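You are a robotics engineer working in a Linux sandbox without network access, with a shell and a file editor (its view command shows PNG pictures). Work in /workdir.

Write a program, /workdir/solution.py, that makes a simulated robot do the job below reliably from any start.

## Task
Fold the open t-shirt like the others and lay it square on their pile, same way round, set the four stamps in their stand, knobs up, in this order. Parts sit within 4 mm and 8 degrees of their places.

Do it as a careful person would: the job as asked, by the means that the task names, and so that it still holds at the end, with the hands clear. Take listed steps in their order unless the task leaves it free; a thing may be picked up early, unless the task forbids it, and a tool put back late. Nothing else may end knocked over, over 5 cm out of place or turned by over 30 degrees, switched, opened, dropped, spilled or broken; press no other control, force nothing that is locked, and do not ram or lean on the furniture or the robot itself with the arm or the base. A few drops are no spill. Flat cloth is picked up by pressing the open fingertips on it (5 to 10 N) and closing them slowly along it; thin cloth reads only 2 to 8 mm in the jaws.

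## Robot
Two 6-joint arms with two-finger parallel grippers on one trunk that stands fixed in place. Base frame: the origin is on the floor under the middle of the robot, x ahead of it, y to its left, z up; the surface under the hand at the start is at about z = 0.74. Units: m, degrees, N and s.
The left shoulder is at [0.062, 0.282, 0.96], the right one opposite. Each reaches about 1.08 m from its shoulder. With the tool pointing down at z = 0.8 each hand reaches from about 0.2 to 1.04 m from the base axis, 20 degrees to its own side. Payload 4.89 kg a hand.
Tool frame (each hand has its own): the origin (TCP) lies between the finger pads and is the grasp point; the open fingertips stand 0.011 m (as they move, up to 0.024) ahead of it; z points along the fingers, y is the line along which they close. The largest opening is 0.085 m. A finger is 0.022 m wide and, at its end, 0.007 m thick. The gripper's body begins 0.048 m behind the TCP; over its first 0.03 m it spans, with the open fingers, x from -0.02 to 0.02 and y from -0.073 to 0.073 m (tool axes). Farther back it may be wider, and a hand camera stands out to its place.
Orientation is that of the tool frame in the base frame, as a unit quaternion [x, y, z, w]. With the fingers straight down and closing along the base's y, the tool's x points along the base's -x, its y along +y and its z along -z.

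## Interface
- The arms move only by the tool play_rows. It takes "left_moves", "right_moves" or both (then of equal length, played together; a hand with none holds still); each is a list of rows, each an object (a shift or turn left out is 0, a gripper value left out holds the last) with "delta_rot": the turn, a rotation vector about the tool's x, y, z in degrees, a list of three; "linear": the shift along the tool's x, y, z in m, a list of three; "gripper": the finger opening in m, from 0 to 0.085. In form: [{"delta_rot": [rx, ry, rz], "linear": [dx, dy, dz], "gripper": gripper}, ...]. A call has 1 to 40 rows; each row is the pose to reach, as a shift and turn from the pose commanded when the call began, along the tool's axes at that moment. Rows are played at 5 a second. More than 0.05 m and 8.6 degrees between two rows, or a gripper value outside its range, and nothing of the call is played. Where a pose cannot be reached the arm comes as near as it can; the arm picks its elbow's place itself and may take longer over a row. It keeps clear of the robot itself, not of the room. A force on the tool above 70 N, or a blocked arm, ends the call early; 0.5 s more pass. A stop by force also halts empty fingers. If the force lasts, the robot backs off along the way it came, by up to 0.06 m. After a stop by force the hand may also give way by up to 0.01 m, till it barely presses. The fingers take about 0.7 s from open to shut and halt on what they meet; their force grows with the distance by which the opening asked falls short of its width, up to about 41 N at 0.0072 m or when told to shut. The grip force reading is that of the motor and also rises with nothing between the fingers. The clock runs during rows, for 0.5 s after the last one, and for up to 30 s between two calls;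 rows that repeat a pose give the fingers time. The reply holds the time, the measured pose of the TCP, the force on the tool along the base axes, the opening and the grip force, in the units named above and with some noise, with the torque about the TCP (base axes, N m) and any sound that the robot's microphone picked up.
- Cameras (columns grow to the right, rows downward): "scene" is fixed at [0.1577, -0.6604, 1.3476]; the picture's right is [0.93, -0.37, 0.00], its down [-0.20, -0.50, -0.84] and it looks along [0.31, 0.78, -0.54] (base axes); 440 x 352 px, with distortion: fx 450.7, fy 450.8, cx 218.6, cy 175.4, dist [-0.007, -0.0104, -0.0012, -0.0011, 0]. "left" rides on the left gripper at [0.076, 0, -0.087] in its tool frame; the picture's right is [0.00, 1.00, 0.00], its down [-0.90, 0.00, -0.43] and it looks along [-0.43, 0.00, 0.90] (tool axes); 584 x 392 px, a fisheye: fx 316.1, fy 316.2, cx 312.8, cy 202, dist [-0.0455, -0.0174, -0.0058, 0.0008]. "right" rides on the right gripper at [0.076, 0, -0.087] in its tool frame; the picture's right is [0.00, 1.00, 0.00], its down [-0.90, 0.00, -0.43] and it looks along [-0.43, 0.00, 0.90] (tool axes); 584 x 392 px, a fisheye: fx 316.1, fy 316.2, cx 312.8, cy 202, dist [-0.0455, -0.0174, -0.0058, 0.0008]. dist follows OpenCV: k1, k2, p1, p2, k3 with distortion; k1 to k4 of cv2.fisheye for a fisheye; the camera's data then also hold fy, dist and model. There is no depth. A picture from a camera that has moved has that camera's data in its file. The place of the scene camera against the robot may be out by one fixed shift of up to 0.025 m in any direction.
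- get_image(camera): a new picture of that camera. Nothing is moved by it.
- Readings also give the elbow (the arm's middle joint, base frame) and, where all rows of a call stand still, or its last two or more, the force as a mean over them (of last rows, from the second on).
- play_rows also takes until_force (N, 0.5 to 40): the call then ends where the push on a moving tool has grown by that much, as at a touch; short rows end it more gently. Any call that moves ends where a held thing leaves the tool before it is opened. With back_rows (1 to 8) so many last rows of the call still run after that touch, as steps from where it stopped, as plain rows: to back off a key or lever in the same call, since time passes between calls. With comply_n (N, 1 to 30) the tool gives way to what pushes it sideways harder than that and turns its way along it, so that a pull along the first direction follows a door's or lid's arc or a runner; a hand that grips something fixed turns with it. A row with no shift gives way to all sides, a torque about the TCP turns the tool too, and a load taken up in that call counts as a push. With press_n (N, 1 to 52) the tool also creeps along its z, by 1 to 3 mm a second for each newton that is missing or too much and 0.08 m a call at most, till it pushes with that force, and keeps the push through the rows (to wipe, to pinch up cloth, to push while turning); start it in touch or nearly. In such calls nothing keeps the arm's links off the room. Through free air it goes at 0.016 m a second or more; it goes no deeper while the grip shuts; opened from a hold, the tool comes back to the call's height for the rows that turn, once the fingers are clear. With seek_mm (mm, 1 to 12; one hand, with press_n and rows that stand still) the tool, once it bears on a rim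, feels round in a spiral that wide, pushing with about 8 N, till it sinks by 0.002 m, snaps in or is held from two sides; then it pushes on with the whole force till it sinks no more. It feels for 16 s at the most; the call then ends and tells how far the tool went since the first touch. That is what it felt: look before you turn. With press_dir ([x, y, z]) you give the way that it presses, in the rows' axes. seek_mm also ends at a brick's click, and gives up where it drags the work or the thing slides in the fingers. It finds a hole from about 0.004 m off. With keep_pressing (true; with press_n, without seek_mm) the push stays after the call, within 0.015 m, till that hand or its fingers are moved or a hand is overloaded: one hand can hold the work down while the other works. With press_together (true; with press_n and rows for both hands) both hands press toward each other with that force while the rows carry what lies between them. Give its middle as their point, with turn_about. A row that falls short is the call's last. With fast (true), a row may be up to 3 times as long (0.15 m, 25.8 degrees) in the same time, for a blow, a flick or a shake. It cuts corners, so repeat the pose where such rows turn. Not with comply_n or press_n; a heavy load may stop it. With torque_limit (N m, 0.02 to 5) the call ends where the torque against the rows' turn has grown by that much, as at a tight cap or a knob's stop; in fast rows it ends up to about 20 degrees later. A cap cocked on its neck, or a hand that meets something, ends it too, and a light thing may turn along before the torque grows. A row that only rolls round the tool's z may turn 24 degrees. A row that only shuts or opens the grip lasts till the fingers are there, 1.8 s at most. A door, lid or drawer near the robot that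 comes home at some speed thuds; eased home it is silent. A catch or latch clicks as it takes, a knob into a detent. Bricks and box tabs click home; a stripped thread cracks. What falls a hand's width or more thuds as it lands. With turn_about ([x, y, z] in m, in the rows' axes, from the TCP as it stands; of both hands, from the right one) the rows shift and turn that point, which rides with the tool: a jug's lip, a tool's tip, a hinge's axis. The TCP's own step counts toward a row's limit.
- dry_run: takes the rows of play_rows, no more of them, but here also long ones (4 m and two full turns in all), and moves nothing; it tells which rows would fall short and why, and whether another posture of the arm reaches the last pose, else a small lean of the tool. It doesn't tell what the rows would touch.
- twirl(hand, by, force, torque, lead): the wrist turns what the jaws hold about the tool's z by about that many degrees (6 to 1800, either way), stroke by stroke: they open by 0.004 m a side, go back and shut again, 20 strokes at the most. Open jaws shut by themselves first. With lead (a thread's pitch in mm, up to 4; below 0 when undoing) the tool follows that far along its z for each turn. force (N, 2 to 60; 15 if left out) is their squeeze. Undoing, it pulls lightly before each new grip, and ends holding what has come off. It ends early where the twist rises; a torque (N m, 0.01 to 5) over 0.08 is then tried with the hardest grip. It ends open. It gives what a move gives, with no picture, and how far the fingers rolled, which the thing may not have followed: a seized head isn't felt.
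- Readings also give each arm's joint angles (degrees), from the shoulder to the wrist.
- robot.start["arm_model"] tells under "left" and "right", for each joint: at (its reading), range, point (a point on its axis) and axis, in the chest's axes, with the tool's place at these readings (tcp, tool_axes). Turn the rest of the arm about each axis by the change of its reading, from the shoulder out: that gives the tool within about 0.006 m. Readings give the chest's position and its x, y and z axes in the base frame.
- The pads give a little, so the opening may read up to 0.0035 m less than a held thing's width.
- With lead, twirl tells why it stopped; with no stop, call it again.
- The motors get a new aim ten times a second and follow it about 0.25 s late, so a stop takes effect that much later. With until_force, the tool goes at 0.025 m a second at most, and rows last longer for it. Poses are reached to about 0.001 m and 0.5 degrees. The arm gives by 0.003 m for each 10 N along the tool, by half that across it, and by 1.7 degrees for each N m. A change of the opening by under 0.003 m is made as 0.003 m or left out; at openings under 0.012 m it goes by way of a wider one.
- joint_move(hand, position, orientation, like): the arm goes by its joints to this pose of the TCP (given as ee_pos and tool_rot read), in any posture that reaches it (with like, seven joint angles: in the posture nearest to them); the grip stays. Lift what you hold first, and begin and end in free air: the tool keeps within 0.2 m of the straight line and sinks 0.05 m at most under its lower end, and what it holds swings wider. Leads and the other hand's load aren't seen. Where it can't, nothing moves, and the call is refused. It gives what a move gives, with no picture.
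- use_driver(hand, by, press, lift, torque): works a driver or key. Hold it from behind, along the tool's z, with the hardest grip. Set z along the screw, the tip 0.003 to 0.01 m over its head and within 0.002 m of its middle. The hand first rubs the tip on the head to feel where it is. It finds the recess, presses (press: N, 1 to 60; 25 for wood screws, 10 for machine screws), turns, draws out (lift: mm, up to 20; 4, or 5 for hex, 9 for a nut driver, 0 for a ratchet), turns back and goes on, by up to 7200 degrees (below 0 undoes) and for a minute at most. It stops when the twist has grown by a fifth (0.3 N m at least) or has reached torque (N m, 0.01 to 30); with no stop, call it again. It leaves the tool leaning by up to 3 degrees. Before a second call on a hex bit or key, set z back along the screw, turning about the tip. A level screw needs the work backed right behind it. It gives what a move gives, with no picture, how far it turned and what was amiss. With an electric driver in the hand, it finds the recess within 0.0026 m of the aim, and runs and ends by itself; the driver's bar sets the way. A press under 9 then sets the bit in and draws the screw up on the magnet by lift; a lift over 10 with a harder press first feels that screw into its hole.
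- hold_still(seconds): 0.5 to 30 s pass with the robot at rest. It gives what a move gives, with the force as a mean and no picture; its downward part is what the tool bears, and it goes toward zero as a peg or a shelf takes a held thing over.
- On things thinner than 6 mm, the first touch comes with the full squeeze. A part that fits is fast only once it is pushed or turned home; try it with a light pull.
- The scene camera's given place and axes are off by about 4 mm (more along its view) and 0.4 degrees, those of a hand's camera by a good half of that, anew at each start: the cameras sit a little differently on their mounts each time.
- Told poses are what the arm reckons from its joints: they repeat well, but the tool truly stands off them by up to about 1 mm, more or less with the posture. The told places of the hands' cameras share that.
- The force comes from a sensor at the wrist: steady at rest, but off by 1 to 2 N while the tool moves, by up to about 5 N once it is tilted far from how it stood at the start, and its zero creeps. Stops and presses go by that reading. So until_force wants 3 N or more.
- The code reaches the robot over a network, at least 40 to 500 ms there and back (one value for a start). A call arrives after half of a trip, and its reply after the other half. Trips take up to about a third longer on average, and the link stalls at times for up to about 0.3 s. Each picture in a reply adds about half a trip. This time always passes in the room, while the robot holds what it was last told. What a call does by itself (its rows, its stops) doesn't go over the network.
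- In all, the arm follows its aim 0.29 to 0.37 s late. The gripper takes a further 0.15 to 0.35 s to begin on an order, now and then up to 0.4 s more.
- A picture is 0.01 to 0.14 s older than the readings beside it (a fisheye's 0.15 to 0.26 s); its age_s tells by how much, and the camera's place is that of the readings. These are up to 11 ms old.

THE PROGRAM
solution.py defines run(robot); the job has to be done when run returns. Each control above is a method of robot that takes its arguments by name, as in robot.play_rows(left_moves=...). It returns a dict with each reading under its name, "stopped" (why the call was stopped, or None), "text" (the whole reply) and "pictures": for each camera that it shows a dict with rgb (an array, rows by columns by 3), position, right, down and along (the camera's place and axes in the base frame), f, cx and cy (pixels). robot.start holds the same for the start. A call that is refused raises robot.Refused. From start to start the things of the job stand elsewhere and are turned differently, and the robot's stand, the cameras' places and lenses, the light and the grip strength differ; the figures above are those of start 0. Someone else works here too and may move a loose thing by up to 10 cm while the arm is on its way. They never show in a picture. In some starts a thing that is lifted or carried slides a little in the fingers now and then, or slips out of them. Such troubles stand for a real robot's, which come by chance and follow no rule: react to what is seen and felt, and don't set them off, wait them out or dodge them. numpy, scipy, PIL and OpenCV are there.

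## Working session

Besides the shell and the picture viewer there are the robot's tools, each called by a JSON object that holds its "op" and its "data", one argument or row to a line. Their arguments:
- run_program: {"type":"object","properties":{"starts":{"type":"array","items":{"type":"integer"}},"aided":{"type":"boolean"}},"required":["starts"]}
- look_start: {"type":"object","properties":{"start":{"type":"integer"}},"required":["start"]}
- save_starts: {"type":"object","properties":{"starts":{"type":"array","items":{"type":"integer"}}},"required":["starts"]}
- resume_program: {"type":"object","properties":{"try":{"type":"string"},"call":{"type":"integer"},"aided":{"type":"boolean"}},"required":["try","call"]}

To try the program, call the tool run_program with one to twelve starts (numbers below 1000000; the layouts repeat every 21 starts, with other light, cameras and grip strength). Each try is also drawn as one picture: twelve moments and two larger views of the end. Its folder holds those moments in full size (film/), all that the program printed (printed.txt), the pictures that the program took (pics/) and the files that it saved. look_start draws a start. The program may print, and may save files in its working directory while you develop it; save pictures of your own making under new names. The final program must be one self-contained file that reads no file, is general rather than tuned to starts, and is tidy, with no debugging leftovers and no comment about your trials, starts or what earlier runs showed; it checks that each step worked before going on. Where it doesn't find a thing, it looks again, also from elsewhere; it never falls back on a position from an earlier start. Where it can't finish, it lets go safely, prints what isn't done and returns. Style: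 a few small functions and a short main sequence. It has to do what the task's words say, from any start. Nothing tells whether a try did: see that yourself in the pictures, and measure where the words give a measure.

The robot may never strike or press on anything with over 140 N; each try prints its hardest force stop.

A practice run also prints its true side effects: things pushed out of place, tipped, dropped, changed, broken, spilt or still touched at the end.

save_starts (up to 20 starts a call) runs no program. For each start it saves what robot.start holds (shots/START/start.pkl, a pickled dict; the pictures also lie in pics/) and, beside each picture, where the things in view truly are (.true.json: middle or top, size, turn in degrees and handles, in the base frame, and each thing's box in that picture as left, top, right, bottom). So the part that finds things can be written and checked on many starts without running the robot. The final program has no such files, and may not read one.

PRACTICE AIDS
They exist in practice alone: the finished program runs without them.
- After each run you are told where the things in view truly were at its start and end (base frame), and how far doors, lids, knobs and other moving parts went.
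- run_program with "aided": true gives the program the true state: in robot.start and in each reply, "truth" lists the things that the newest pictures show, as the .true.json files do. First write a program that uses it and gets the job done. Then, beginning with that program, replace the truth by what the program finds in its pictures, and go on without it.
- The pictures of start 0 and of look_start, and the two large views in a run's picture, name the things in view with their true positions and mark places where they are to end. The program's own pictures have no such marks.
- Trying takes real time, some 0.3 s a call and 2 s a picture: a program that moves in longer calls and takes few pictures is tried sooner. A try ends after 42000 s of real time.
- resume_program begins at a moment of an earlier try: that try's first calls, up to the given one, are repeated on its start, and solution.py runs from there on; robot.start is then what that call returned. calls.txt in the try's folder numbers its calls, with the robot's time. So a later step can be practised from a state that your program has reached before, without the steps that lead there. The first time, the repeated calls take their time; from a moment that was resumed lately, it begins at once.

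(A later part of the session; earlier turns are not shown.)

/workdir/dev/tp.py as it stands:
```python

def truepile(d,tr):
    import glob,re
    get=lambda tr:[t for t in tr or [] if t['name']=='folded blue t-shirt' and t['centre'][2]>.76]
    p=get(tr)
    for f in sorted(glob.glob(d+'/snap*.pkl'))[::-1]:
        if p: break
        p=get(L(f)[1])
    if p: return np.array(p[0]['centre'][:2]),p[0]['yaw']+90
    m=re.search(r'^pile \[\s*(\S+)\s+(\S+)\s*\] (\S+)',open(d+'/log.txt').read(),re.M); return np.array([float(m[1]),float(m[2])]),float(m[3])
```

{"op": "run_program", "data": {
  "starts": [178,179,180,181,182,183,184,185,186,187,188,189]
}}

```text
start 178: the program ran to its end; ended at 455 s after 392 calls; force stops 0; side effects: none; picture: runs/046_start178/film.png
truly, at the start (base frame, m): blue t-shirt middle [0.744, 0.15, 0.742], its own corners (two of the hem, then the upper outer ends) [[0.966, 0.328, 0.742], [0.984, -0.004, 0.742], [0.642, -0.108, 0.743], [0.616, 0.396, 0.743]], the middle of its top edge [0.541, 0.139, 0.742], 100% lying open; round stamp middle [0.923, -0.159, 0.763], turned -152.0 degrees; round stamp middle [0.882, -0.236, 0.763], turned -1.0 degrees; round stamp middle [0.799, -0.254, 0.763], turned 110.0 degrees; round stamp middle [0.907, -0.369, 0.763], turned 155.0 degrees; stamp stand middle [0.685, -0.25, 0.749], turned 90.0 degrees; napkin middle [0.37, 0.16, 0.741], its own corners [[0.206, 0.027, 0.741], [0.502, -0.003, 0.742], [0.528, 0.292, 0.741], [0.242, 0.322, 0.741]], 99% lying open; kit case middle [0.395, -0.21, 0.757], turned -90.0 degrees
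truly, at the end (base frame, m): blue t-shirt middle [0.793, 0.587, 0.794], its own corners (two of the hem, then the upper outer ends) [[0.82, 0.542, 0.791], [0.854, 0.586, 0.793], [0.754, 0.542, 0.802], [0.761, 0.614, 0.782]], the middle of its top edge [0.676, 0.617, 0.783], 26% lying open; round stamp middle [0.684, -0.278, 0.769], turned -156.0 degrees; round stamp middle [0.683, -0.333, 0.769], turned -8.0 degrees; round stamp middle [0.684, -0.222, 0.769], turned 115.0 degrees; round stamp middle [0.685, -0.167, 0.769], turned 176.0 degrees; red madder pot middle [0.387, 0.525, 0.766], turned -90.0 degrees; square resist block middle [0.462, 0.525, 0.758], turned -73.0 degrees; blue indigo pot middle [0.425, 0.445, 0.766], turned -90.0 degrees; hexagonal resist block middle [0.5, 0.445, 0.758], turned -73.0 degrees; triangular resist block middle [0.356, 0.447, 0.758], turned -73.0 degrees; yellow weld pot middle [0.275, 0.445, 0.766], turned -90.0 degrees; folded blue t-shirt middle [0.784, 0.588, 0.771], turned 74.0 degrees; kit case middle [0.395, -0.21, 0.757], turned -90.0 degrees

start 179: the program ran to its end; ended at 361 s after 307 calls; force stops 0; side effects: none; picture: runs/046_start179/film.png
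truly, at the start (base frame, m): blue t-shirt middle [0.506, -0.25, 0.742], its own corners (two of the hem, then the upper outer ends) [[0.283, -0.428, 0.742], [0.266, -0.096, 0.742], [0.608, 0.008, 0.743], [0.634, -0.496, 0.743]], the middle of its top edge [0.709, -0.239, 0.742], 100% lying open; round stamp middle [0.33, 0.267, 0.763], turned 78.0 degrees; round stamp middle [0.392, 0.081, 0.763], turned 101.0 degrees; round stamp middle [0.371, 0.16, 0.763], turned -15.0 degrees; round stamp middle [0.44, 0.239, 0.763], turned -103.0 degrees; napkin middle [0.88, -0.26, 0.741], its own corners [[1.044, -0.128, 0.741], [0.748, -0.097, 0.742], [0.722, -0.392, 0.741], [1.008, -0.422, 0.741]], 99% lying open; stamp stand middle [0.565, 0.15, 0.749], turned -90.0 degrees; kit case middle [0.855, 0.11, 0.757], turned 90.0 degrees
truly, at the end (base frame, m): blue t-shirt middle [0.508, -0.639, 0.795], its own corners (two of the hem, then the upper outer ends) [[0.475, -0.589, 0.792], [0.455, -0.625, 0.789], [0.552, -0.597, 0.788], [0.51, -0.708, 0.783]], the middle of its top edge [0.626, -0.671, 0.783], 25% lying open; round stamp middle [0.566, 0.121, 0.769], turned 77.0 degrees; round stamp middle [0.566, 0.066, 0.769], turned 97.0 degrees; round stamp middle [0.566, 0.178, 0.769], turned -1.0 degrees; round stamp middle [0.565, 0.233, 0.769], turned -98.0 degrees; folded blue t-shirt middle [0.524, -0.636, 0.771], turned -109.0 degrees; folded blue t-shirt middle [0.522, -0.631, 0.75], turned -111.0 degrees; hexagonal resist block middle [0.75, -0.545, 0.758], turned 107.0 degrees

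start 180: the program ran to its end; ended at 383 s after 316 calls; force stops 0; side effects: none; picture: runs/046_start180/film.png
truly, at the start (base frame, m): blue t-shirt middle [0.744, 0.1, 0.742], its own corners (two of the hem, then the upper outer ends) [[0.966, 0.278, 0.742], [0.984, -0.054, 0.742], [0.642, -0.158, 0.743], [0.616, 0.346, 0.743]], the middle of its top edge [0.541, 0.089, 0.742], 100% lying open; round stamp middle [0.898, -0.223, 0.763], turned -108.0 degrees; round stamp middle [0.89, -0.414, 0.763], turned -129.0 degrees; round stamp middle [0.798, -0.305, 0.763], turned 95.0 degrees; round stamp middle [0.908, -0.316, 0.763], turned -147.0 degrees; stamp stand middle [0.685, -0.3, 0.749], turned 90.0 degrees; kit case middle [0.395, -0.26, 0.757], turned -90.0 degrees; napkin middle [0.37, 0.11, 0.741], its own corners [[0.206, -0.023, 0.741], [0.502, -0.053, 0.742], [0.528, 0.242, 0.741], [0.242, 0.272, 0.741]], 99% lying open; hexagonal resist block middle [0.5, 0.395, 0.758], turned -73.0 degrees; blue indigo pot middle [0.425, 0.395, 0.766], turned -90.0 degrees
truly, at the end (base frame, m): blue t-shirt middle [0.812, 0.505, 0.793], its own corners (two of the hem, then the upper outer ends) [[0.832, 0.45, 0.791], [0.857, 0.515, 0.799], [0.783, 0.479, 0.789], [0.782, 0.553, 0.782]], the middle of its top edge [0.689, 0.519, 0.782], 27% lying open; round stamp middle [0.685, -0.328, 0.769], turned -113.0 degrees; round stamp middle [0.685, -0.217, 0.769], turned -112.0 degrees; round stamp middle [0.685, -0.273, 0.769], turned 100.0 degrees; round stamp middle [0.685, -0.384, 0.769], turned -150.0 degrees; red madder pot middle [0.387, 0.475, 0.766], turned -90.0 degrees; square resist block middle [0.462, 0.475, 0.758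], turned -73.0 degrees; blue indigo pot middle [0.425, 0.395, 0.766], turned -90.0 degrees; hexagonal resist block middle [0.5, 0.395, 0.758], turned -73.0 degrees; kit case middle [0.395, -0.26, 0.757], turned -90.0 degrees

start 181: the program ran to its end; ended at 460 s after 301 calls; force stops 0; side effects: none; picture: runs/046_start181/film.png
truly, at the start (base frame, m): blue t-shirt middle [0.744, 0.15, 0.742], its own corners (two of the hem, then the upper outer ends) [[0.966, 0.328, 0.742], [0.984, -0.004, 0.742], [0.642, -0.108, 0.743], [0.616, 0.396, 0.743]], the middle of its top edge [0.541, 0.139, 0.742], 100% lying open; round stamp middle [0.939, -0.249, 0.763], turned 4.0 degrees; round stamp middle [0.769, -0.235, 0.763], turned -69.0 degrees; round stamp middle [0.865, -0.181, 0.763], turned -38.0 degrees; round stamp middle [0.864, -0.294, 0.763], turned -116.0 degrees; stamp stand middle [0.685, -0.25, 0.749], turned 90.0 degrees; napkin middle [0.37, 0.16, 0.741], its own corners [[0.206, 0.027, 0.741], [0.502, -0.003, 0.742], [0.528, 0.292, 0.741], [0.242, 0.322, 0.741]], 99% lying open; kit case middle [0.395, -0.21, 0.757], turned -90.0 degrees
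truly, at the end (base frame, m): blue t-shirt middle [0.72, 0.59, 0.793], its own corners (two of the hem, then the upper outer ends) [[0.777, 0.538, 0.791], [0.763, 0.624, 0.786], [0.71, 0.537, 0.793], [0.678, 0.62, 0.782]], the middle of its top edge [0.602, 0.557, 0.783], 28% lying open; round stamp middle [0.685, -0.279, 0.769], turned 6.0 degrees; round stamp middle [0.686, -0.223, 0.769], turned -65.0 degrees; round stamp middle [0.685, -0.335, 0.769], turned -47.0 degrees; round stamp middle [0.685, -0.166, 0.769], turned -102.0 degrees; red madder pot middle [0.387, 0.525, 0.766], turned -90.0 degrees; square resist block middle [0.462, 0.525, 0.758], turned -73.0 degrees; blue indigo pot middle [0.425, 0.445, 0.766], turned -90.0 degrees; purple logwood pot middle [0.312, 0.525, 0.766], turned -90.0 degrees; hexagonal resist block middle [0.5, 0.445, 0.758], turned -73.0 degrees; triangular resist block middle [0.356, 0.447, 0.758], turned -73.0 degrees; folded blue t-shirt middle [0.707, 0.592, 0.771], turned 105.0 degrees; folded blue t-shirt middle [0.708, 0.583, 0.75], turned 102.0 degrees; kit case middle [0.395, -0.21, 0.757], turned -90.0 degrees

start 182: the program ran to its end; ended at 336 s after 301 calls; force stops 0; side effects: none; picture: runs/046_start182/film.png
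truly, at the start (base frame, m): blue t-shirt middle [0.744, 0.25, 0.742], its own corners (two of the hem, then the upper outer ends) [[0.966, 0.428, 0.742], [0.984, 0.096, 0.742], [0.642, -0.008, 0.743], [0.616, 0.496, 0.743]], the middle of its top edge [0.541, 0.239, 0.742], 100% lying open; round stamp middle [0.831, 0.015, 0.763], turned 92.0 degrees; round stamp middle [0.949, -0.202, 0.763], turned -81.0 degrees; round stamp middle [0.773, -0.263, 0.763], turned 153.0 degrees; round stamp middle [0.817, -0.178, 0.763], turned -119.0 degrees; napkin middle [0.37, 0.26, 0.741], its own corners [[0.206, 0.127, 0.741], [0.502, 0.097, 0.742], [0.528, 0.392, 0.741], [0.242, 0.422, 0.741]], 99% lying open; stamp stand middle [0.685, -0.15, 0.749], turned 90.0 degrees
truly, at the end (base frame, m): blue t-shirt middle [0.771, 0.683, 0.794], its own corners (two of the hem, then the upper outer ends) [[0.83, 0.653, 0.791], [0.809, 0.71, 0.789], [0.756, 0.64, 0.787], [0.728, 0.723, 0.782]], the middle of its top edge [0.661, 0.636, 0.783], 27% lying open; round stamp middle [0.685, -0.122, 0.769], turned 88.0 degrees; round stamp middle [0.685, -0.067, 0.769], turned -66.0 degrees; round stamp middle [0.685, -0.178, 0.769], turned 162.0 degrees; round stamp middle [0.686, -0.234, 0.769], turned -120.0 degrees; blue indigo pot middle [0.425, 0.545, 0.766], turned -90.0 degrees; hexagonal resist block middle [0.5, 0.545, 0.758], turned -73.0 degrees; red madder pot middle [0.387, 0.625, 0.766], turned -90.0 degrees; square resist block middle [0.462, 0.625, 0.758], turned -73.0 degrees; triangular resist block middle [0.356, 0.547, 0.758], turned -73.0 degrees; purple logwood pot middle [0.312, 0.625, 0.766], turned -90.0 degrees; napkin middle [0.37, 0.26, 0.741], its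 own corners [[0.206, 0.127, 0.741], [0.502, 0.097, 0.742], [0.528, 0.392, 0.741], [0.242, 0.422, 0.741]], 99% lying open

start 183: the program ran to its end; ended at 428 s after 292 calls; force stops 0; side effects: none; picture: runs/046_start183/film.png
truly, at the start (base frame, m): blue t-shirt middle [0.506, -0.25, 0.742], its own corners (two of the hem, then the upper outer ends) [[0.283, -0.428, 0.742], [0.266, -0.096, 0.742], [0.608, 0.008, 0.743], [0.634, -0.496, 0.743]], the middle of its top edge [0.709, -0.239, 0.742], 100% lying open; round stamp middle [0.313, 0.146, 0.763], turned -69.0 degrees; round stamp middle [0.37, -0.056, 0.763], turned -96.0 degrees; round stamp middle [0.464, 0.097, 0.763], turned -91.0 degrees; round stamp middle [0.392, 0.231, 0.763], turned -26.0 degrees; stamp stand middle [0.565, 0.15, 0.749], turned -90.0 degrees; kit case middle [0.855, 0.11, 0.757], turned 90.0 degrees; hexagonal resist block middle [0.75, -0.545, 0.758], turned 107.0 degrees; napkin middle [0.88, -0.26, 0.741], its own corners [[1.044, -0.128, 0.741], [0.748, -0.097, 0.742], [0.722, -0.392, 0.741], [1.008, -0.422, 0.741]], 99% lying open
truly, at the end (base frame, m): blue t-shirt middle [0.43, -0.645, 0.794], its own corners (two of the hem, then the upper outer ends) [[0.392, -0.639, 0.8], [0.387, -0.674, 0.785], [0.423, -0.59, 0.791], [0.481, -0.674, 0.783]], the middle of its top edge [0.527, -0.572, 0.783], 26% lying open; round stamp middle [0.566, 0.178, 0.769], turned -46.0 degrees; round stamp middle [0.566, 0.122, 0.769], turned -70.0 degrees; round stamp middle [0.566, 0.066, 0.769], turned -87.0 degrees; round stamp middle [0.565, 0.234, 0.769], turned -16.0 degrees; folded blue t-shirt middle [0.446, -0.641, 0.771], turned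 -60.0 degrees; folded blue t-shirt middle [0.442, -0.642, 0.75], turned -63.0 degrees; hexagonal resist block middle [0.75, -0.545, 0.758], turned 107.0 degrees

start 184: the program ran to its end; ended at 341 s after 284 calls; force stops 0; side effects: none; picture: runs/046_start184/film.png
truly, at the start (base frame, m): blue t-shirt middle [0.506, -0.25, 0.742], its own corners (two of the hem, then the upper outer ends) [[0.283, -0.428, 0.742], [0.266, -0.096, 0.742], [0.608, 0.008, 0.743], [0.634, -0.496, 0.743]], the middle of its top edge [0.709, -0.239, 0.742], 100% lying open; round stamp middle [0.378, 0.078, 0.763], turned 64.0 degrees; round stamp middle [0.417, -0.041, 0.763], turned -125.0 degrees; round stamp middle [0.303, 0.134, 0.763], turned 171.0 degrees; round stamp middle [0.469, 0.26, 0.763], turned 121.0 degrees; stamp stand middle [0.565, 0.15, 0.749], turned -90.0 degrees; kit case middle [0.855, 0.11, 0.757], turned 90.0 degrees; napkin middle [0.88, -0.26, 0.741], its own corners [[1.044, -0.128, 0.741], [0.748, -0.097, 0.742], [0.722, -0.392, 0.741], [1.008, -0.422, 0.741]], 99% lying open
truly, at the end (base frame, m): blue t-shirt middle [0.504, -0.671, 0.794], its own corners (two of the hem, then the upper outer ends) [[0.446, -0.647, 0.791], [0.472, -0.7, 0.792], [0.507, -0.608, 0.793], [0.553, -0.679, 0.782]], the middle of its top edge [0.598, -0.599, 0.783], 26% lying open; round stamp middle [0.565, 0.066, 0.769], turned 77.0 degrees; round stamp middle [0.565, 0.121, 0.769], turned -103.0 degrees; round stamp middle [0.565, 0.234, 0.769], turned -159.0 degrees; round stamp middle [0.564, 0.178, 0.769], turned 117.0 degrees; folded blue t-shirt middle [0.51, -0.657, 0.771], turned -58.0 degrees; folded blue t-shirt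 middle [0.505, -0.659, 0.75], turned -61.0 degrees; hexagonal resist block middle [0.75, -0.545, 0.758], turned 107.0 degrees

start 185: the program ran to its end; ended at 443 s after 374 calls; force stops 0; side effects: none; picture: runs/046_start185/film.png
truly, at the start (base frame, m): blue t-shirt middle [0.744, 0.25, 0.742], its own corners (two of the hem, then the upper outer ends) [[0.966, 0.428, 0.742], [0.984, 0.096, 0.742], [0.642, -0.008, 0.743], [0.616, 0.496, 0.743]], the middle of its top edge [0.541, 0.239, 0.742], 100% lying open; round stamp middle [0.871, -0.106, 0.763], turned 81.0 degrees; round stamp middle [0.946, -0.071, 0.763], turned -66.0 degrees; round stamp middle [0.923, -0.187, 0.763], turned -144.0 degrees; round stamp middle [0.842, -0.003, 0.763], turned 104.0 degrees; stamp stand middle [0.685, -0.15, 0.749], turned 90.0 degrees; napkin middle [0.37, 0.26, 0.741], its own corners [[0.206, 0.127, 0.741], [0.502, 0.097, 0.742], [0.528, 0.392, 0.741], [0.242, 0.422, 0.741]], 99% lying open; hexagonal resist block middle [0.5, 0.545, 0.758], turned -73.0 degrees; kit case middle [0.395, -0.11, 0.757], turned -90.0 degrees; blue indigo pot middle [0.425, 0.545, 0.766], turned -90.0 degrees
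truly, at the end (base frame, m): blue t-shirt middle [0.785, 0.64, 0.794], its own corners (two of the hem, then the upper outer ends) [[0.818, 0.581, 0.792], [0.827, 0.636, 0.79], [0.746, 0.604, 0.795], [0.761, 0.686, 0.782]], the middle of its top edge [0.667, 0.663, 0.783], 27% lying open; round stamp middle [0.685, -0.234, 0.769], turned 78.0 degrees; round stamp middle [0.684, -0.178, 0.769], turned -66.0 degrees; round stamp middle [0.684, -0.066, 0.769], turned -129.0 degrees; round stamp middle [0.685, -0.123, 0.769], turned 106.0 degrees; blue indigo pot middle [0.425, 0.545, 0.766], turned -90.0 degrees; hexagonal resist block middle [0.5, 0.545, 0.758], turned -73.0 degrees; red madder pot middle [0.387, 0.625, 0.766], turned -90.0 degrees; square resist block middle [0.462, 0.625, 0.758], turned -73.0 degrees; triangular resist block middle [0.356, 0.547, 0.758], turned -73.0 degrees; purple logwood pot middle [0.312, 0.625, 0.766], turned -90.0 degrees; yellow weld pot middle [0.275, 0.545, 0.766], turned -90.0 degrees; napkin middle [0.37, 0.26, 0.741], its own corners [[0.206, 0.127, 0.741], [0.502, 0.097, 0.742], [0.528, 0.392, 0.741], [0.242, 0.422, 0.741]], 99% lying open; folded blue t-shirt middle [0.776, 0.65, 0.771], turned 77.0 degrees

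start 186: the program ran to its end; ended at 502 s after 477 calls; force stops 0; side effects: none; picture: runs/046_start186/film.png
truly, at the start (base frame, m): blue t-shirt middle [0.806, -0.25, 0.742], its own corners (two of the hem, then the upper outer ends) [[0.583, -0.428, 0.742], [0.566, -0.096, 0.742], [0.908, 0.008, 0.743], [0.934, -0.496, 0.743]], the middle of its top edge [1.009, -0.239, 0.742], 100% lying open; round stamp middle [0.771, 0.147, 0.763], turned -76.0 degrees; round stamp middle [0.657, 0.232, 0.763], turned -23.0 degrees; round stamp middle [0.722, 0.048, 0.763], turned -4.0 degrees; round stamp middle [0.6, 0.093, 0.763], turned -89.0 degrees; stamp stand middle [0.865, 0.15, 0.749], turned -90.0 degrees
truly, at the end (base frame, m): blue t-shirt middle [0.829, -0.654, 0.793], its own corners (two of the hem, then the upper outer ends) [[0.771, -0.622, 0.791], [0.784, -0.687, 0.788], [0.836, -0.61, 0.788], [0.87, -0.683, 0.782]], the middle of its top edge [0.933, -0.599, 0.783], 27% lying open; round stamp middle [0.866, 0.121, 0.769], turned -79.0 degrees; round stamp middle [0.866, 0.176, 0.769], turned -23.0 degrees; round stamp middle [0.865, 0.065, 0.769], turned 2.0 degrees; round stamp middle [0.865, 0.232, 0.769], turned -75.0 degrees

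start 187: the program ran to its end; ended at 422 s after 348 calls; force stops 0; side effects: none; picture: runs/046_start187/film.png
truly, at the start (base frame, m): blue t-shirt middle [0.744, 0.25, 0.742], its own corners (two of the hem, then the upper outer ends) [[0.966, 0.428, 0.742], [0.984, 0.096, 0.742], [0.642, -0.008, 0.743], [0.616, 0.496, 0.743]], the middle of its top edge [0.541, 0.239, 0.742], 100% lying open; round stamp middle [0.796, 0.05, 0.763], turned -78.0 degrees; round stamp middle [0.791, -0.028, 0.763], turned -12.0 degrees; round stamp middle [0.933, -0.142, 0.763], turned -70.0 degrees; round stamp middle [0.774, -0.209, 0.763], turned -104.0 degrees; kit case middle [0.395, -0.11, 0.757], turned -90.0 degrees; stamp stand middle [0.685, -0.15, 0.749], turned 90.0 degrees; napkin middle [0.37, 0.26, 0.741], its own corners [[0.206, 0.127, 0.741], [0.502, 0.097, 0.742], [0.528, 0.392, 0.741], [0.242, 0.422, 0.741]], 99% lying open
truly, at the end (base frame, m): blue t-shirt middle [0.776, 0.677, 0.793], its own corners (two of the hem, then the upper outer ends) [[0.793, 0.611, 0.791], [0.821, 0.68, 0.786], [0.731, 0.645, 0.788], [0.753, 0.703, 0.782]], the middle of its top edge [0.663, 0.72, 0.783], 29% lying open; round stamp middle [0.685, -0.066, 0.769], turned -82.0 degrees; round stamp middle [0.684, -0.234, 0.769], turned -24.0 degrees; round stamp middle [0.684, -0.178, 0.769], turned -67.0 degrees; round stamp middle [0.685, -0.122, 0.769], turned -94.0 degrees; blue indigo pot middle [0.425, 0.545, 0.766], turned -90.0 degrees; hexagonal resist block middle [0.5, 0.545, 0.758], turned -73.0 degrees; red madder pot middle [0.387, 0.625, 0.766], turned -90.0 degrees; square resist block middle [0.462, 0.625, 0.758], turned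 -73.0 degrees; triangular resist block middle [0.356, 0.547, 0.758], turned -73.0 degrees; purple logwood pot middle [0.312, 0.625, 0.766], turned -90.0 degrees; napkin middle [0.37, 0.26, 0.741], its own corners [[0.206, 0.127, 0.741], [0.502, 0.097, 0.742], [0.528, 0.392, 0.741], [0.242, 0.422, 0.741]], 99% lying open; folded blue t-shirt middle [0.761, 0.676, 0.771], turned 70.0 degrees

start 188: the program ran to its end; ended at 338 s after 290 calls; force stops 0; side effects: none; picture: runs/046_start188/film.png
truly, at the start (base frame, m): blue t-shirt middle [0.744, 0.2, 0.742], its own corners (two of the hem, then the upper outer ends) [[0.966, 0.378, 0.742], [0.984, 0.046, 0.742], [0.642, -0.058, 0.743], [0.616, 0.446, 0.743]], the middle of its top edge [0.541, 0.189, 0.742], 100% lying open; round stamp middle [0.79, -0.004, 0.763], turned 1.0 degrees; round stamp middle [0.815, -0.089, 0.763], turned -142.0 degrees; round stamp middle [0.795, -0.313, 0.763], turned 162.0 degrees; round stamp middle [0.892, -0.203, 0.763], turned 25.0 degrees; stamp stand middle [0.685, -0.2, 0.749], turned 90.0 degrees; napkin middle [0.37, 0.21, 0.741], its own corners [[0.206, 0.077, 0.741], [0.502, 0.047, 0.742], [0.528, 0.342, 0.741], [0.242, 0.372, 0.741]], 99% lying open; hexagonal resist block middle [0.5, 0.495, 0.758], turned -73.0 degrees; kit case middle [0.395, -0.16, 0.757], turned -90.0 degrees; blue indigo pot middle [0.425, 0.495, 0.766], turned -90.0 degrees; triangular resist block middle [0.356, 0.497, 0.758], turned -73.0 degrees; square resist block middle [0.462, 0.575, 0.758], turned -73.0 degrees
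truly, at the end (base frame, m): blue t-shirt middle [0.756, 0.631, 0.794], its own corners (two of the hem, then the upper outer ends) [[0.799, 0.592, 0.793], [0.803, 0.644, 0.79], [0.721, 0.581, 0.797], [0.726, 0.677, 0.783]], the middle of its top edge [0.641, 0.612, 0.783], 26% lying open; round stamp middle [0.685, -0.115, 0.769], turned -3.0 degrees; round stamp middle [0.684, -0.228, 0.769], turned -149.0 degrees; round stamp middle [0.685, -0.171, 0.769], turned 175.0 degrees; round stamp middle [0.685, -0.284, 0.769], turned 22.0 degrees; blue indigo pot middle [0.425, 0.495, 0.766], turned -90.0 degrees; red madder pot middle [0.387, 0.575, 0.766], turned -90.0 degrees; square resist block middle [0.462, 0.575, 0.758], turned -73.0 degrees; hexagonal resist block middle [0.5, 0.495, 0.758], turned -73.0 degrees; triangular resist block middle [0.356, 0.497, 0.758], turned -73.0 degrees; purple logwood pot middle [0.312, 0.575, 0.766], turned -90.0 degrees; folded blue t-shirt middle [0.746, 0.618, 0.771], turned 94.0 degrees; folded blue t-shirt middle [0.746, 0.613, 0.75], turned 92.0 degrees

start 189: the program ran to its end; ended at 418 s after 312 calls; force stops 0; side effects: none; picture: runs/046_start189/film.png
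truly, at the start (base frame, m): blue t-shirt middle [0.506, -0.25, 0.742], its own corners (two of the hem, then the upper outer ends) [[0.283, -0.428, 0.742], [0.266, -0.096, 0.742], [0.608, 0.008, 0.743], [0.634, -0.496, 0.743]], the middle of its top edge [0.709, -0.239, 0.742], 100% lying open; round stamp middle [0.33, 0.109, 0.763], turned 72.0 degrees; round stamp middle [0.319, 0.242, 0.763], turned 2.0 degrees; round stamp middle [0.407, -0.052, 0.763], turned -17.0 degrees; round stamp middle [0.457, 0.216, 0.763], turned 17.0 degrees; stamp stand middle [0.565, 0.15, 0.749], turned -90.0 degrees; napkin middle [0.88, -0.26, 0.741], its own corners [[1.044, -0.128, 0.741], [0.748, -0.097, 0.742], [0.722, -0.392, 0.741], [1.008, -0.422, 0.741]], 99% lying open; kit case middle [0.855, 0.11, 0.757], turned 90.0 degrees; hexagonal resist block middle [0.75, -0.545, 0.758], turned 107.0 degrees; blue indigo pot middle [0.825, -0.545, 0.766], turned 90.0 degrees
truly, at the end (base frame, m): blue t-shirt middle [0.455, -0.615, 0.794], its own corners (two of the hem, then the upper outer ends) [[0.422, -0.562, 0.791], [0.413, -0.619, 0.791], [0.481, -0.583, 0.802], [0.476, -0.692, 0.783]], the middle of its top edge [0.579, -0.611, 0.783], 26% lying open; round stamp middle [0.565, 0.234, 0.769], turned 101.0 degrees; round stamp middle [0.566, 0.178, 0.769], turned 12.0 degrees; round stamp middle [0.565, 0.066, 0.769], turned 2.0 degrees; round stamp middle [0.565, 0.122, 0.769], turned 14.0 degrees; folded blue t-shirt middle [0.465, -0.622, 0.771], turned -98.0 degrees; folded blue t-shirt middle [0.464, -0.624, 0.75], turned -100.0 degrees; hexagonal resist block middle [0.75, -0.545, 0.758], turned 107.0 degrees
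```

```bash
cd /workdir && for s in $(seq 178 189); do echo -n "$s: "; cat runs/046_start$s/printed.txt | head -3; echo; done; python3 dev/fv.py 046 178 179 180 181 182 183 184 185 186 187 188 189
```

```text
178: 
179: 
180: 
181: 
182: 
183: 
184: 
185: 
186: 
187: 
188: 
189: 
178 looks 3 u -102..124 v -88..89 
179 looks 3 u -115..114 v -91..82 print v -7 turn +1.6
180 looks 3 u -107..120 v -84..101 print v +11 turn -4.1
181 looks 3 u -108..119 v -89..100 print v +7 turn +0.6
182 looks 3 u -107..119 v -93..89 print v +3 turn -0.5
183 looks 3 u -115..115 v -79..103 
184 looks 3 u -108..117 v -98..83 
185 looks 3 u -112..116 v -84..98 
186 looks 3 u -105..114 v -108..85 print v -8 turn +1.4
187 looks 3 u -113..116 v -100..94 print v -4 turn -0.6
188 looks 3 u -106..120 v -100..85 print v -9 turn +3.3
189 looks 3 u -106..122 v -82..91 
```

View /workdir/out/m.png

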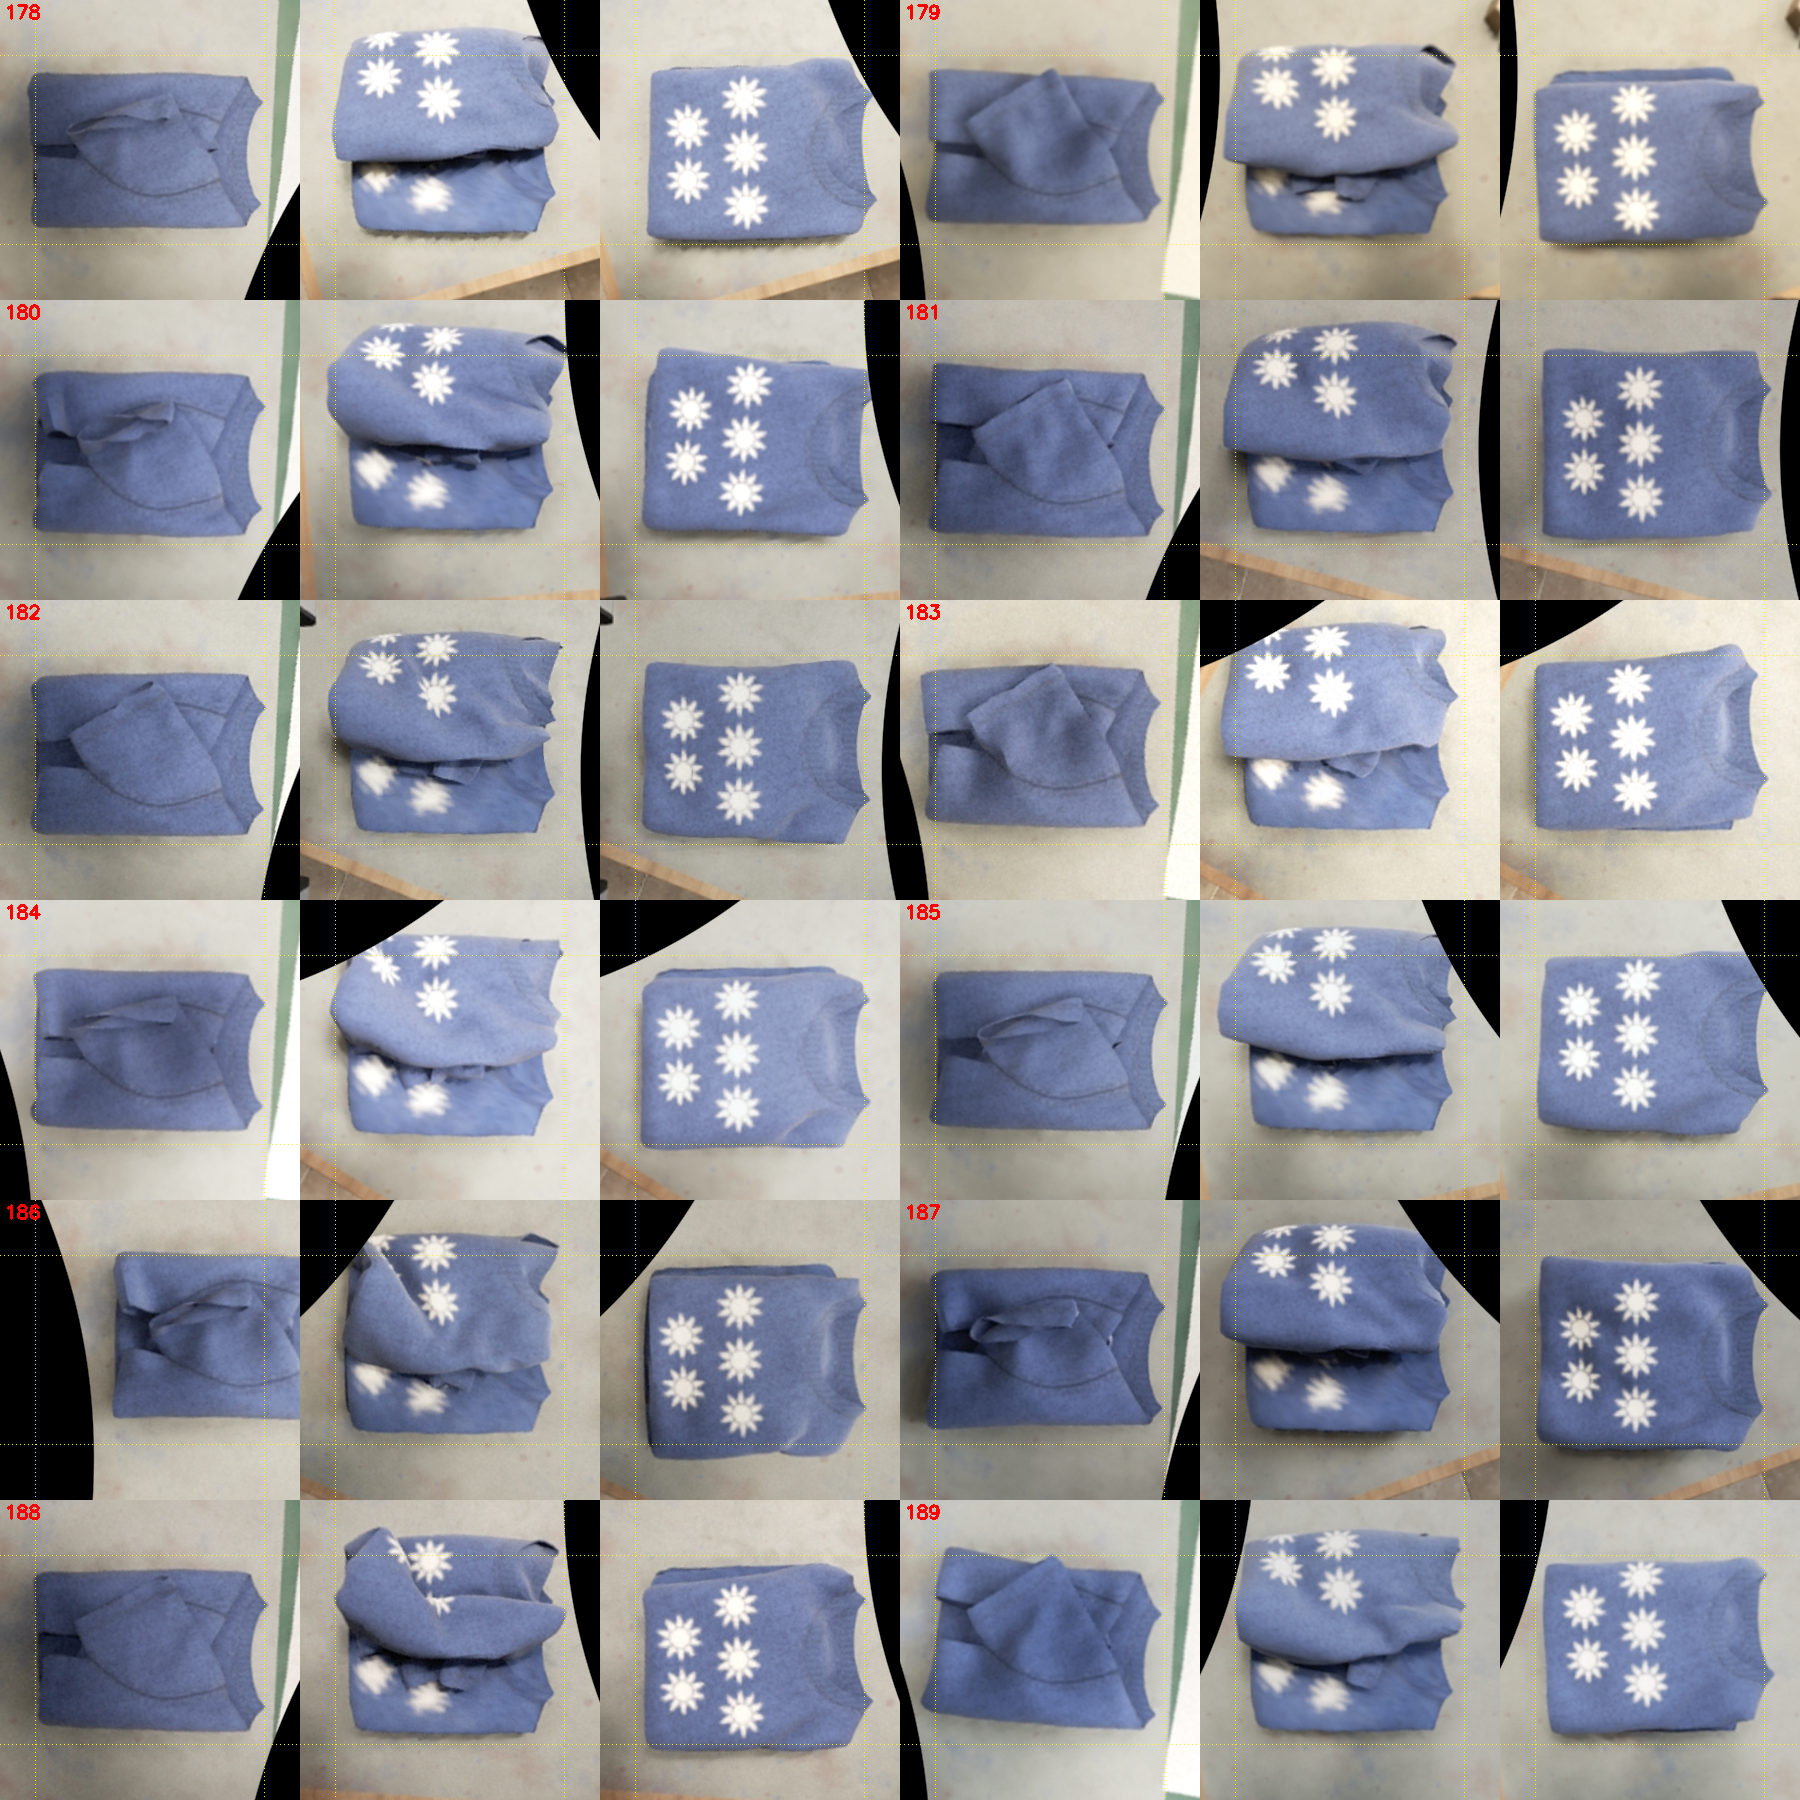

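```bash
cd /workdir && cat dev/fv.py; cat dev/tr.py | head -40; ls runs/046_start179 runs/046_start179/pics | head -60
```

```text
# fv.py batch starts... : from the program's own pictures: packet | laid | last look, in the true pile frame; prints measures
import sys,glob,json,os,cv2,numpy as np
exec(open('/workdir/dev/final.py').read())
P=json.load(open('/workdir/dev/piles.json')); res=float(os.environ.get('RES',.001)); per=int(os.environ.get('PER',2)); only=os.environ.get('ONLY')
def load(f):
    c={k:np.array(v) if isinstance(v,list) else v for k,v in json.load(open(f)).items()}; c['rgb']=cv2.imread(f[:-4]+'png')[...,::-1].copy(); return c
def aim(c,z=.76):
    d=c['along']*np.cos(np.radians(15.5))+c['down']*np.sin(np.radians(-15.5))*0; return c['position'][:2]
def view(c,fr,z,h=.15):
    us=np.arange(-h,h-1e-9,res); g=np.dstack(np.meshgrid(us,-us)); p=np.dstack([fr.at(g),np.full(g.shape[:2],z)])
    r=p-c['position']; x,y,d=(r@c[k] for k in('right','down','along')); off=np.hypot(x,y)+1e-9; an=np.arctan2(off,d); s=an*np.polyval([*c['dist'][::-1],1],an**2)/off
    im=cv2.remap(c['rgb'],(c['cx']+c['f']*x*s).astype('f4'),(c['cy']+c['fy']*y*s).astype('f4'),cv2.INTER_LINEAR); im=(255*(im/255.)**.8).astype(np.uint8)
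    for v in(-.0945,.0945): im[int((h-v)/res),::4]=(255,255,0)
    for u in(-.1145,.1145): im[::4,int((h+u)/res)]=(255,255,0)
    return im
tiles=[]
for s in sys.argv[2:]:
    x,y,yaw=P[str(int(s)%21)]; pile=Frame((x,y),yaw+90); d=f'/workdir/runs/{sys.argv[1]}_start{s}'
    C=[(int(os.path.basename(f).split('_')[0]),json.load(open(f))['position'],f) for f in glob.glob(d+'/pics/*.json') if '000_' not in f]; C.sort()
    near=[i for i,c in enumerate(C) if np.linalg.norm(np.array(c[1][:2])-pile.origin)<.13 and c[1][2]>1.0]
    seq=[near[-1]]
    while seq[0]-1 in near: seq.insert(0,seq[0]-1)
    fin=load(C[seq[-1]][2]); pre=load(C[seq[0]][2]); pk=load(C[seq[0]-1][2])
    sh=Frame(pk['position'][:2],(3 if y<0 else 183))
    g=grid(.16,.001); lg=colours(balanced(fin),pile.at(g),.794); m=cloth(*lg)>0; _,pa=cv2.connectedComponents(m.astype(np.uint8)); m=pa==pa[160,160]; p=g[m]
    lg=colours(balanced(fin),pile.at(g),.808); w=((blue_dye(*lg)<0)&(lg[0]>-.1)&(cv2.erode(m.astype(np.uint8),np.ones((5,5)))>0)).astype(np.uint8)
    n,_,st,ce=cv2.connectedComponentsWithStats(cv2.morphologyEx(w,cv2.MORPH_OPEN,np.ones((7,7)))); fl=np.array([ce[i][::-1]*.001-.16 for i in range(1,n) if st[i,4]>150])
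    ang=''
    if len(fl)==5: a=fl[np.argsort(fl[:,0])[2:]]; a=a[np.argsort(a[:,1])]; ang='print v %+.0f turn %+.1f'%(1000*a[:,1].mean(),azimuth(a[2]-a[0])-90)
    print(s,'looks',len(seq),'u %d..%d v %d..%d'%tuple(1000*np.r_[p[:,0].min(),p[:,0].max(),p[:,1].min(),p[:,1].max()]),ang)
    r=[view(fin,pile,.794)] if only else [view(pk,sh,.76),view(pre,pile,.797),view(fin,pile,.794)]
    im=np.hstack(r); cv2.putText(im,s,(4,18),0,.6,(255,0,0),2); tiles.append(im)
while len(tiles)%per: tiles.append(tiles[0]*0)
cv2.imwrite('/workdir/out/m.png',np.vstack([np.hstack(tiles[i:i+per]) for i in range(0,len(tiles),per)])[...,::-1])
# tr.py batch starts : true cuffs in the shirt frame (packet); neck, centre, box corners in the pile frame (end)
import sys,glob,pickle,re,numpy as np
np.set_printoptions(precision=3,suppress=True,linewidth=200)
def L(f): return pickle.load(open(f,'rb'))
def loc(p,o,h): a=np.radians(h); q=np.array(p)[:2]-o; return '(%d %d %d)'%(1000*(q@[np.cos(a),np.sin(a)]),1000*(q@[-np.sin(a),np.cos(a)]),1000*(p[2]-.74))
exec(open('/workdir/dev/tp.py').read())
for s in sys.argv[2:]:
    d=f'/workdir/runs/{sys.argv[1]}_start{s}'; lg=open(d+'/log.txt').read()
    m=re.search(r'^SHIRT \[\s*(\S+)\s+(\S+)\s*\] (\S+)',lg,re.M); o=np.array([float(m[1]),float(m[2].strip(']'))]); head=float(m[3])
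    out=s; F=lambda t:sorted(glob.glob(f'{d}/snap*_{t}.pkl'))
    if F('packet'):
        t=[t for t in L(F('packet')[-1])[1] or [] if t['name']=='blue t-shirt']
        if t: out+=' cuffs '+''.join(loc(p,o,head) for p in t[0]['own_corners'][2:])+' neck '+loc(t[0]['neck'],o,head)+' box '+''.join(loc(p,o,head) for p in t[0]['corners'])+' top %d'%(1000*t[0]['top_z']-740)
    e=F('fin') or F('end')
    if e:
        tr=L(e[-1])[1] or []; p=[t for t in tr if t['name']=='folded blue t-shirt']; t=[t for t in tr if t['name']=='blue t-shirt']
        if t:
            po,ph=truepile(d,tr); t=t[0]
            if np.cos(np.radians(ph-head))<0: ph+=180
            out+='\n    END c '+loc(t['centre'],po,ph)+' neck '+loc(t['neck'],po,ph)+' box '+''.join(loc(p,po,ph) for p in t['corners'])+' tip '+loc(t['own_corners'][3],po,ph)+' top %d'%(1000*t['top_z']-740)
    print(out)
runs/046_start179:
calls.txt
film
film.png
pics
printed.txt
solution.py

runs/046_start179/pics:
000_left.json
000_left.png
000_right.json
000_right.png
000_scene.json
000_scene.png
006_right.json
006_right.png
011_right.json
011_right.png
016_right.json
016_right.png
020_right.json
020_right.png
039_right.json
039_right.png
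044_right.json
044_right.png
057_right.json
057_right.png
062_right.json
062_right.png
075_right.json
075_right.png
080_right.json
080_right.png
084_right.json
084_right.png
094_right.json
094_right.png
122_right.json
122_right.png
151_right.json
151_right.png
196_right.json
196_right.png
202_left.json
202_left.png
206_left.json
206_left.png
211_left.json
211_left.png
215_left.json
215_left.png
219_left.json
219_left.png
231_left.json
231_left.png
236_left.json
236_left.png
245_left.json
```

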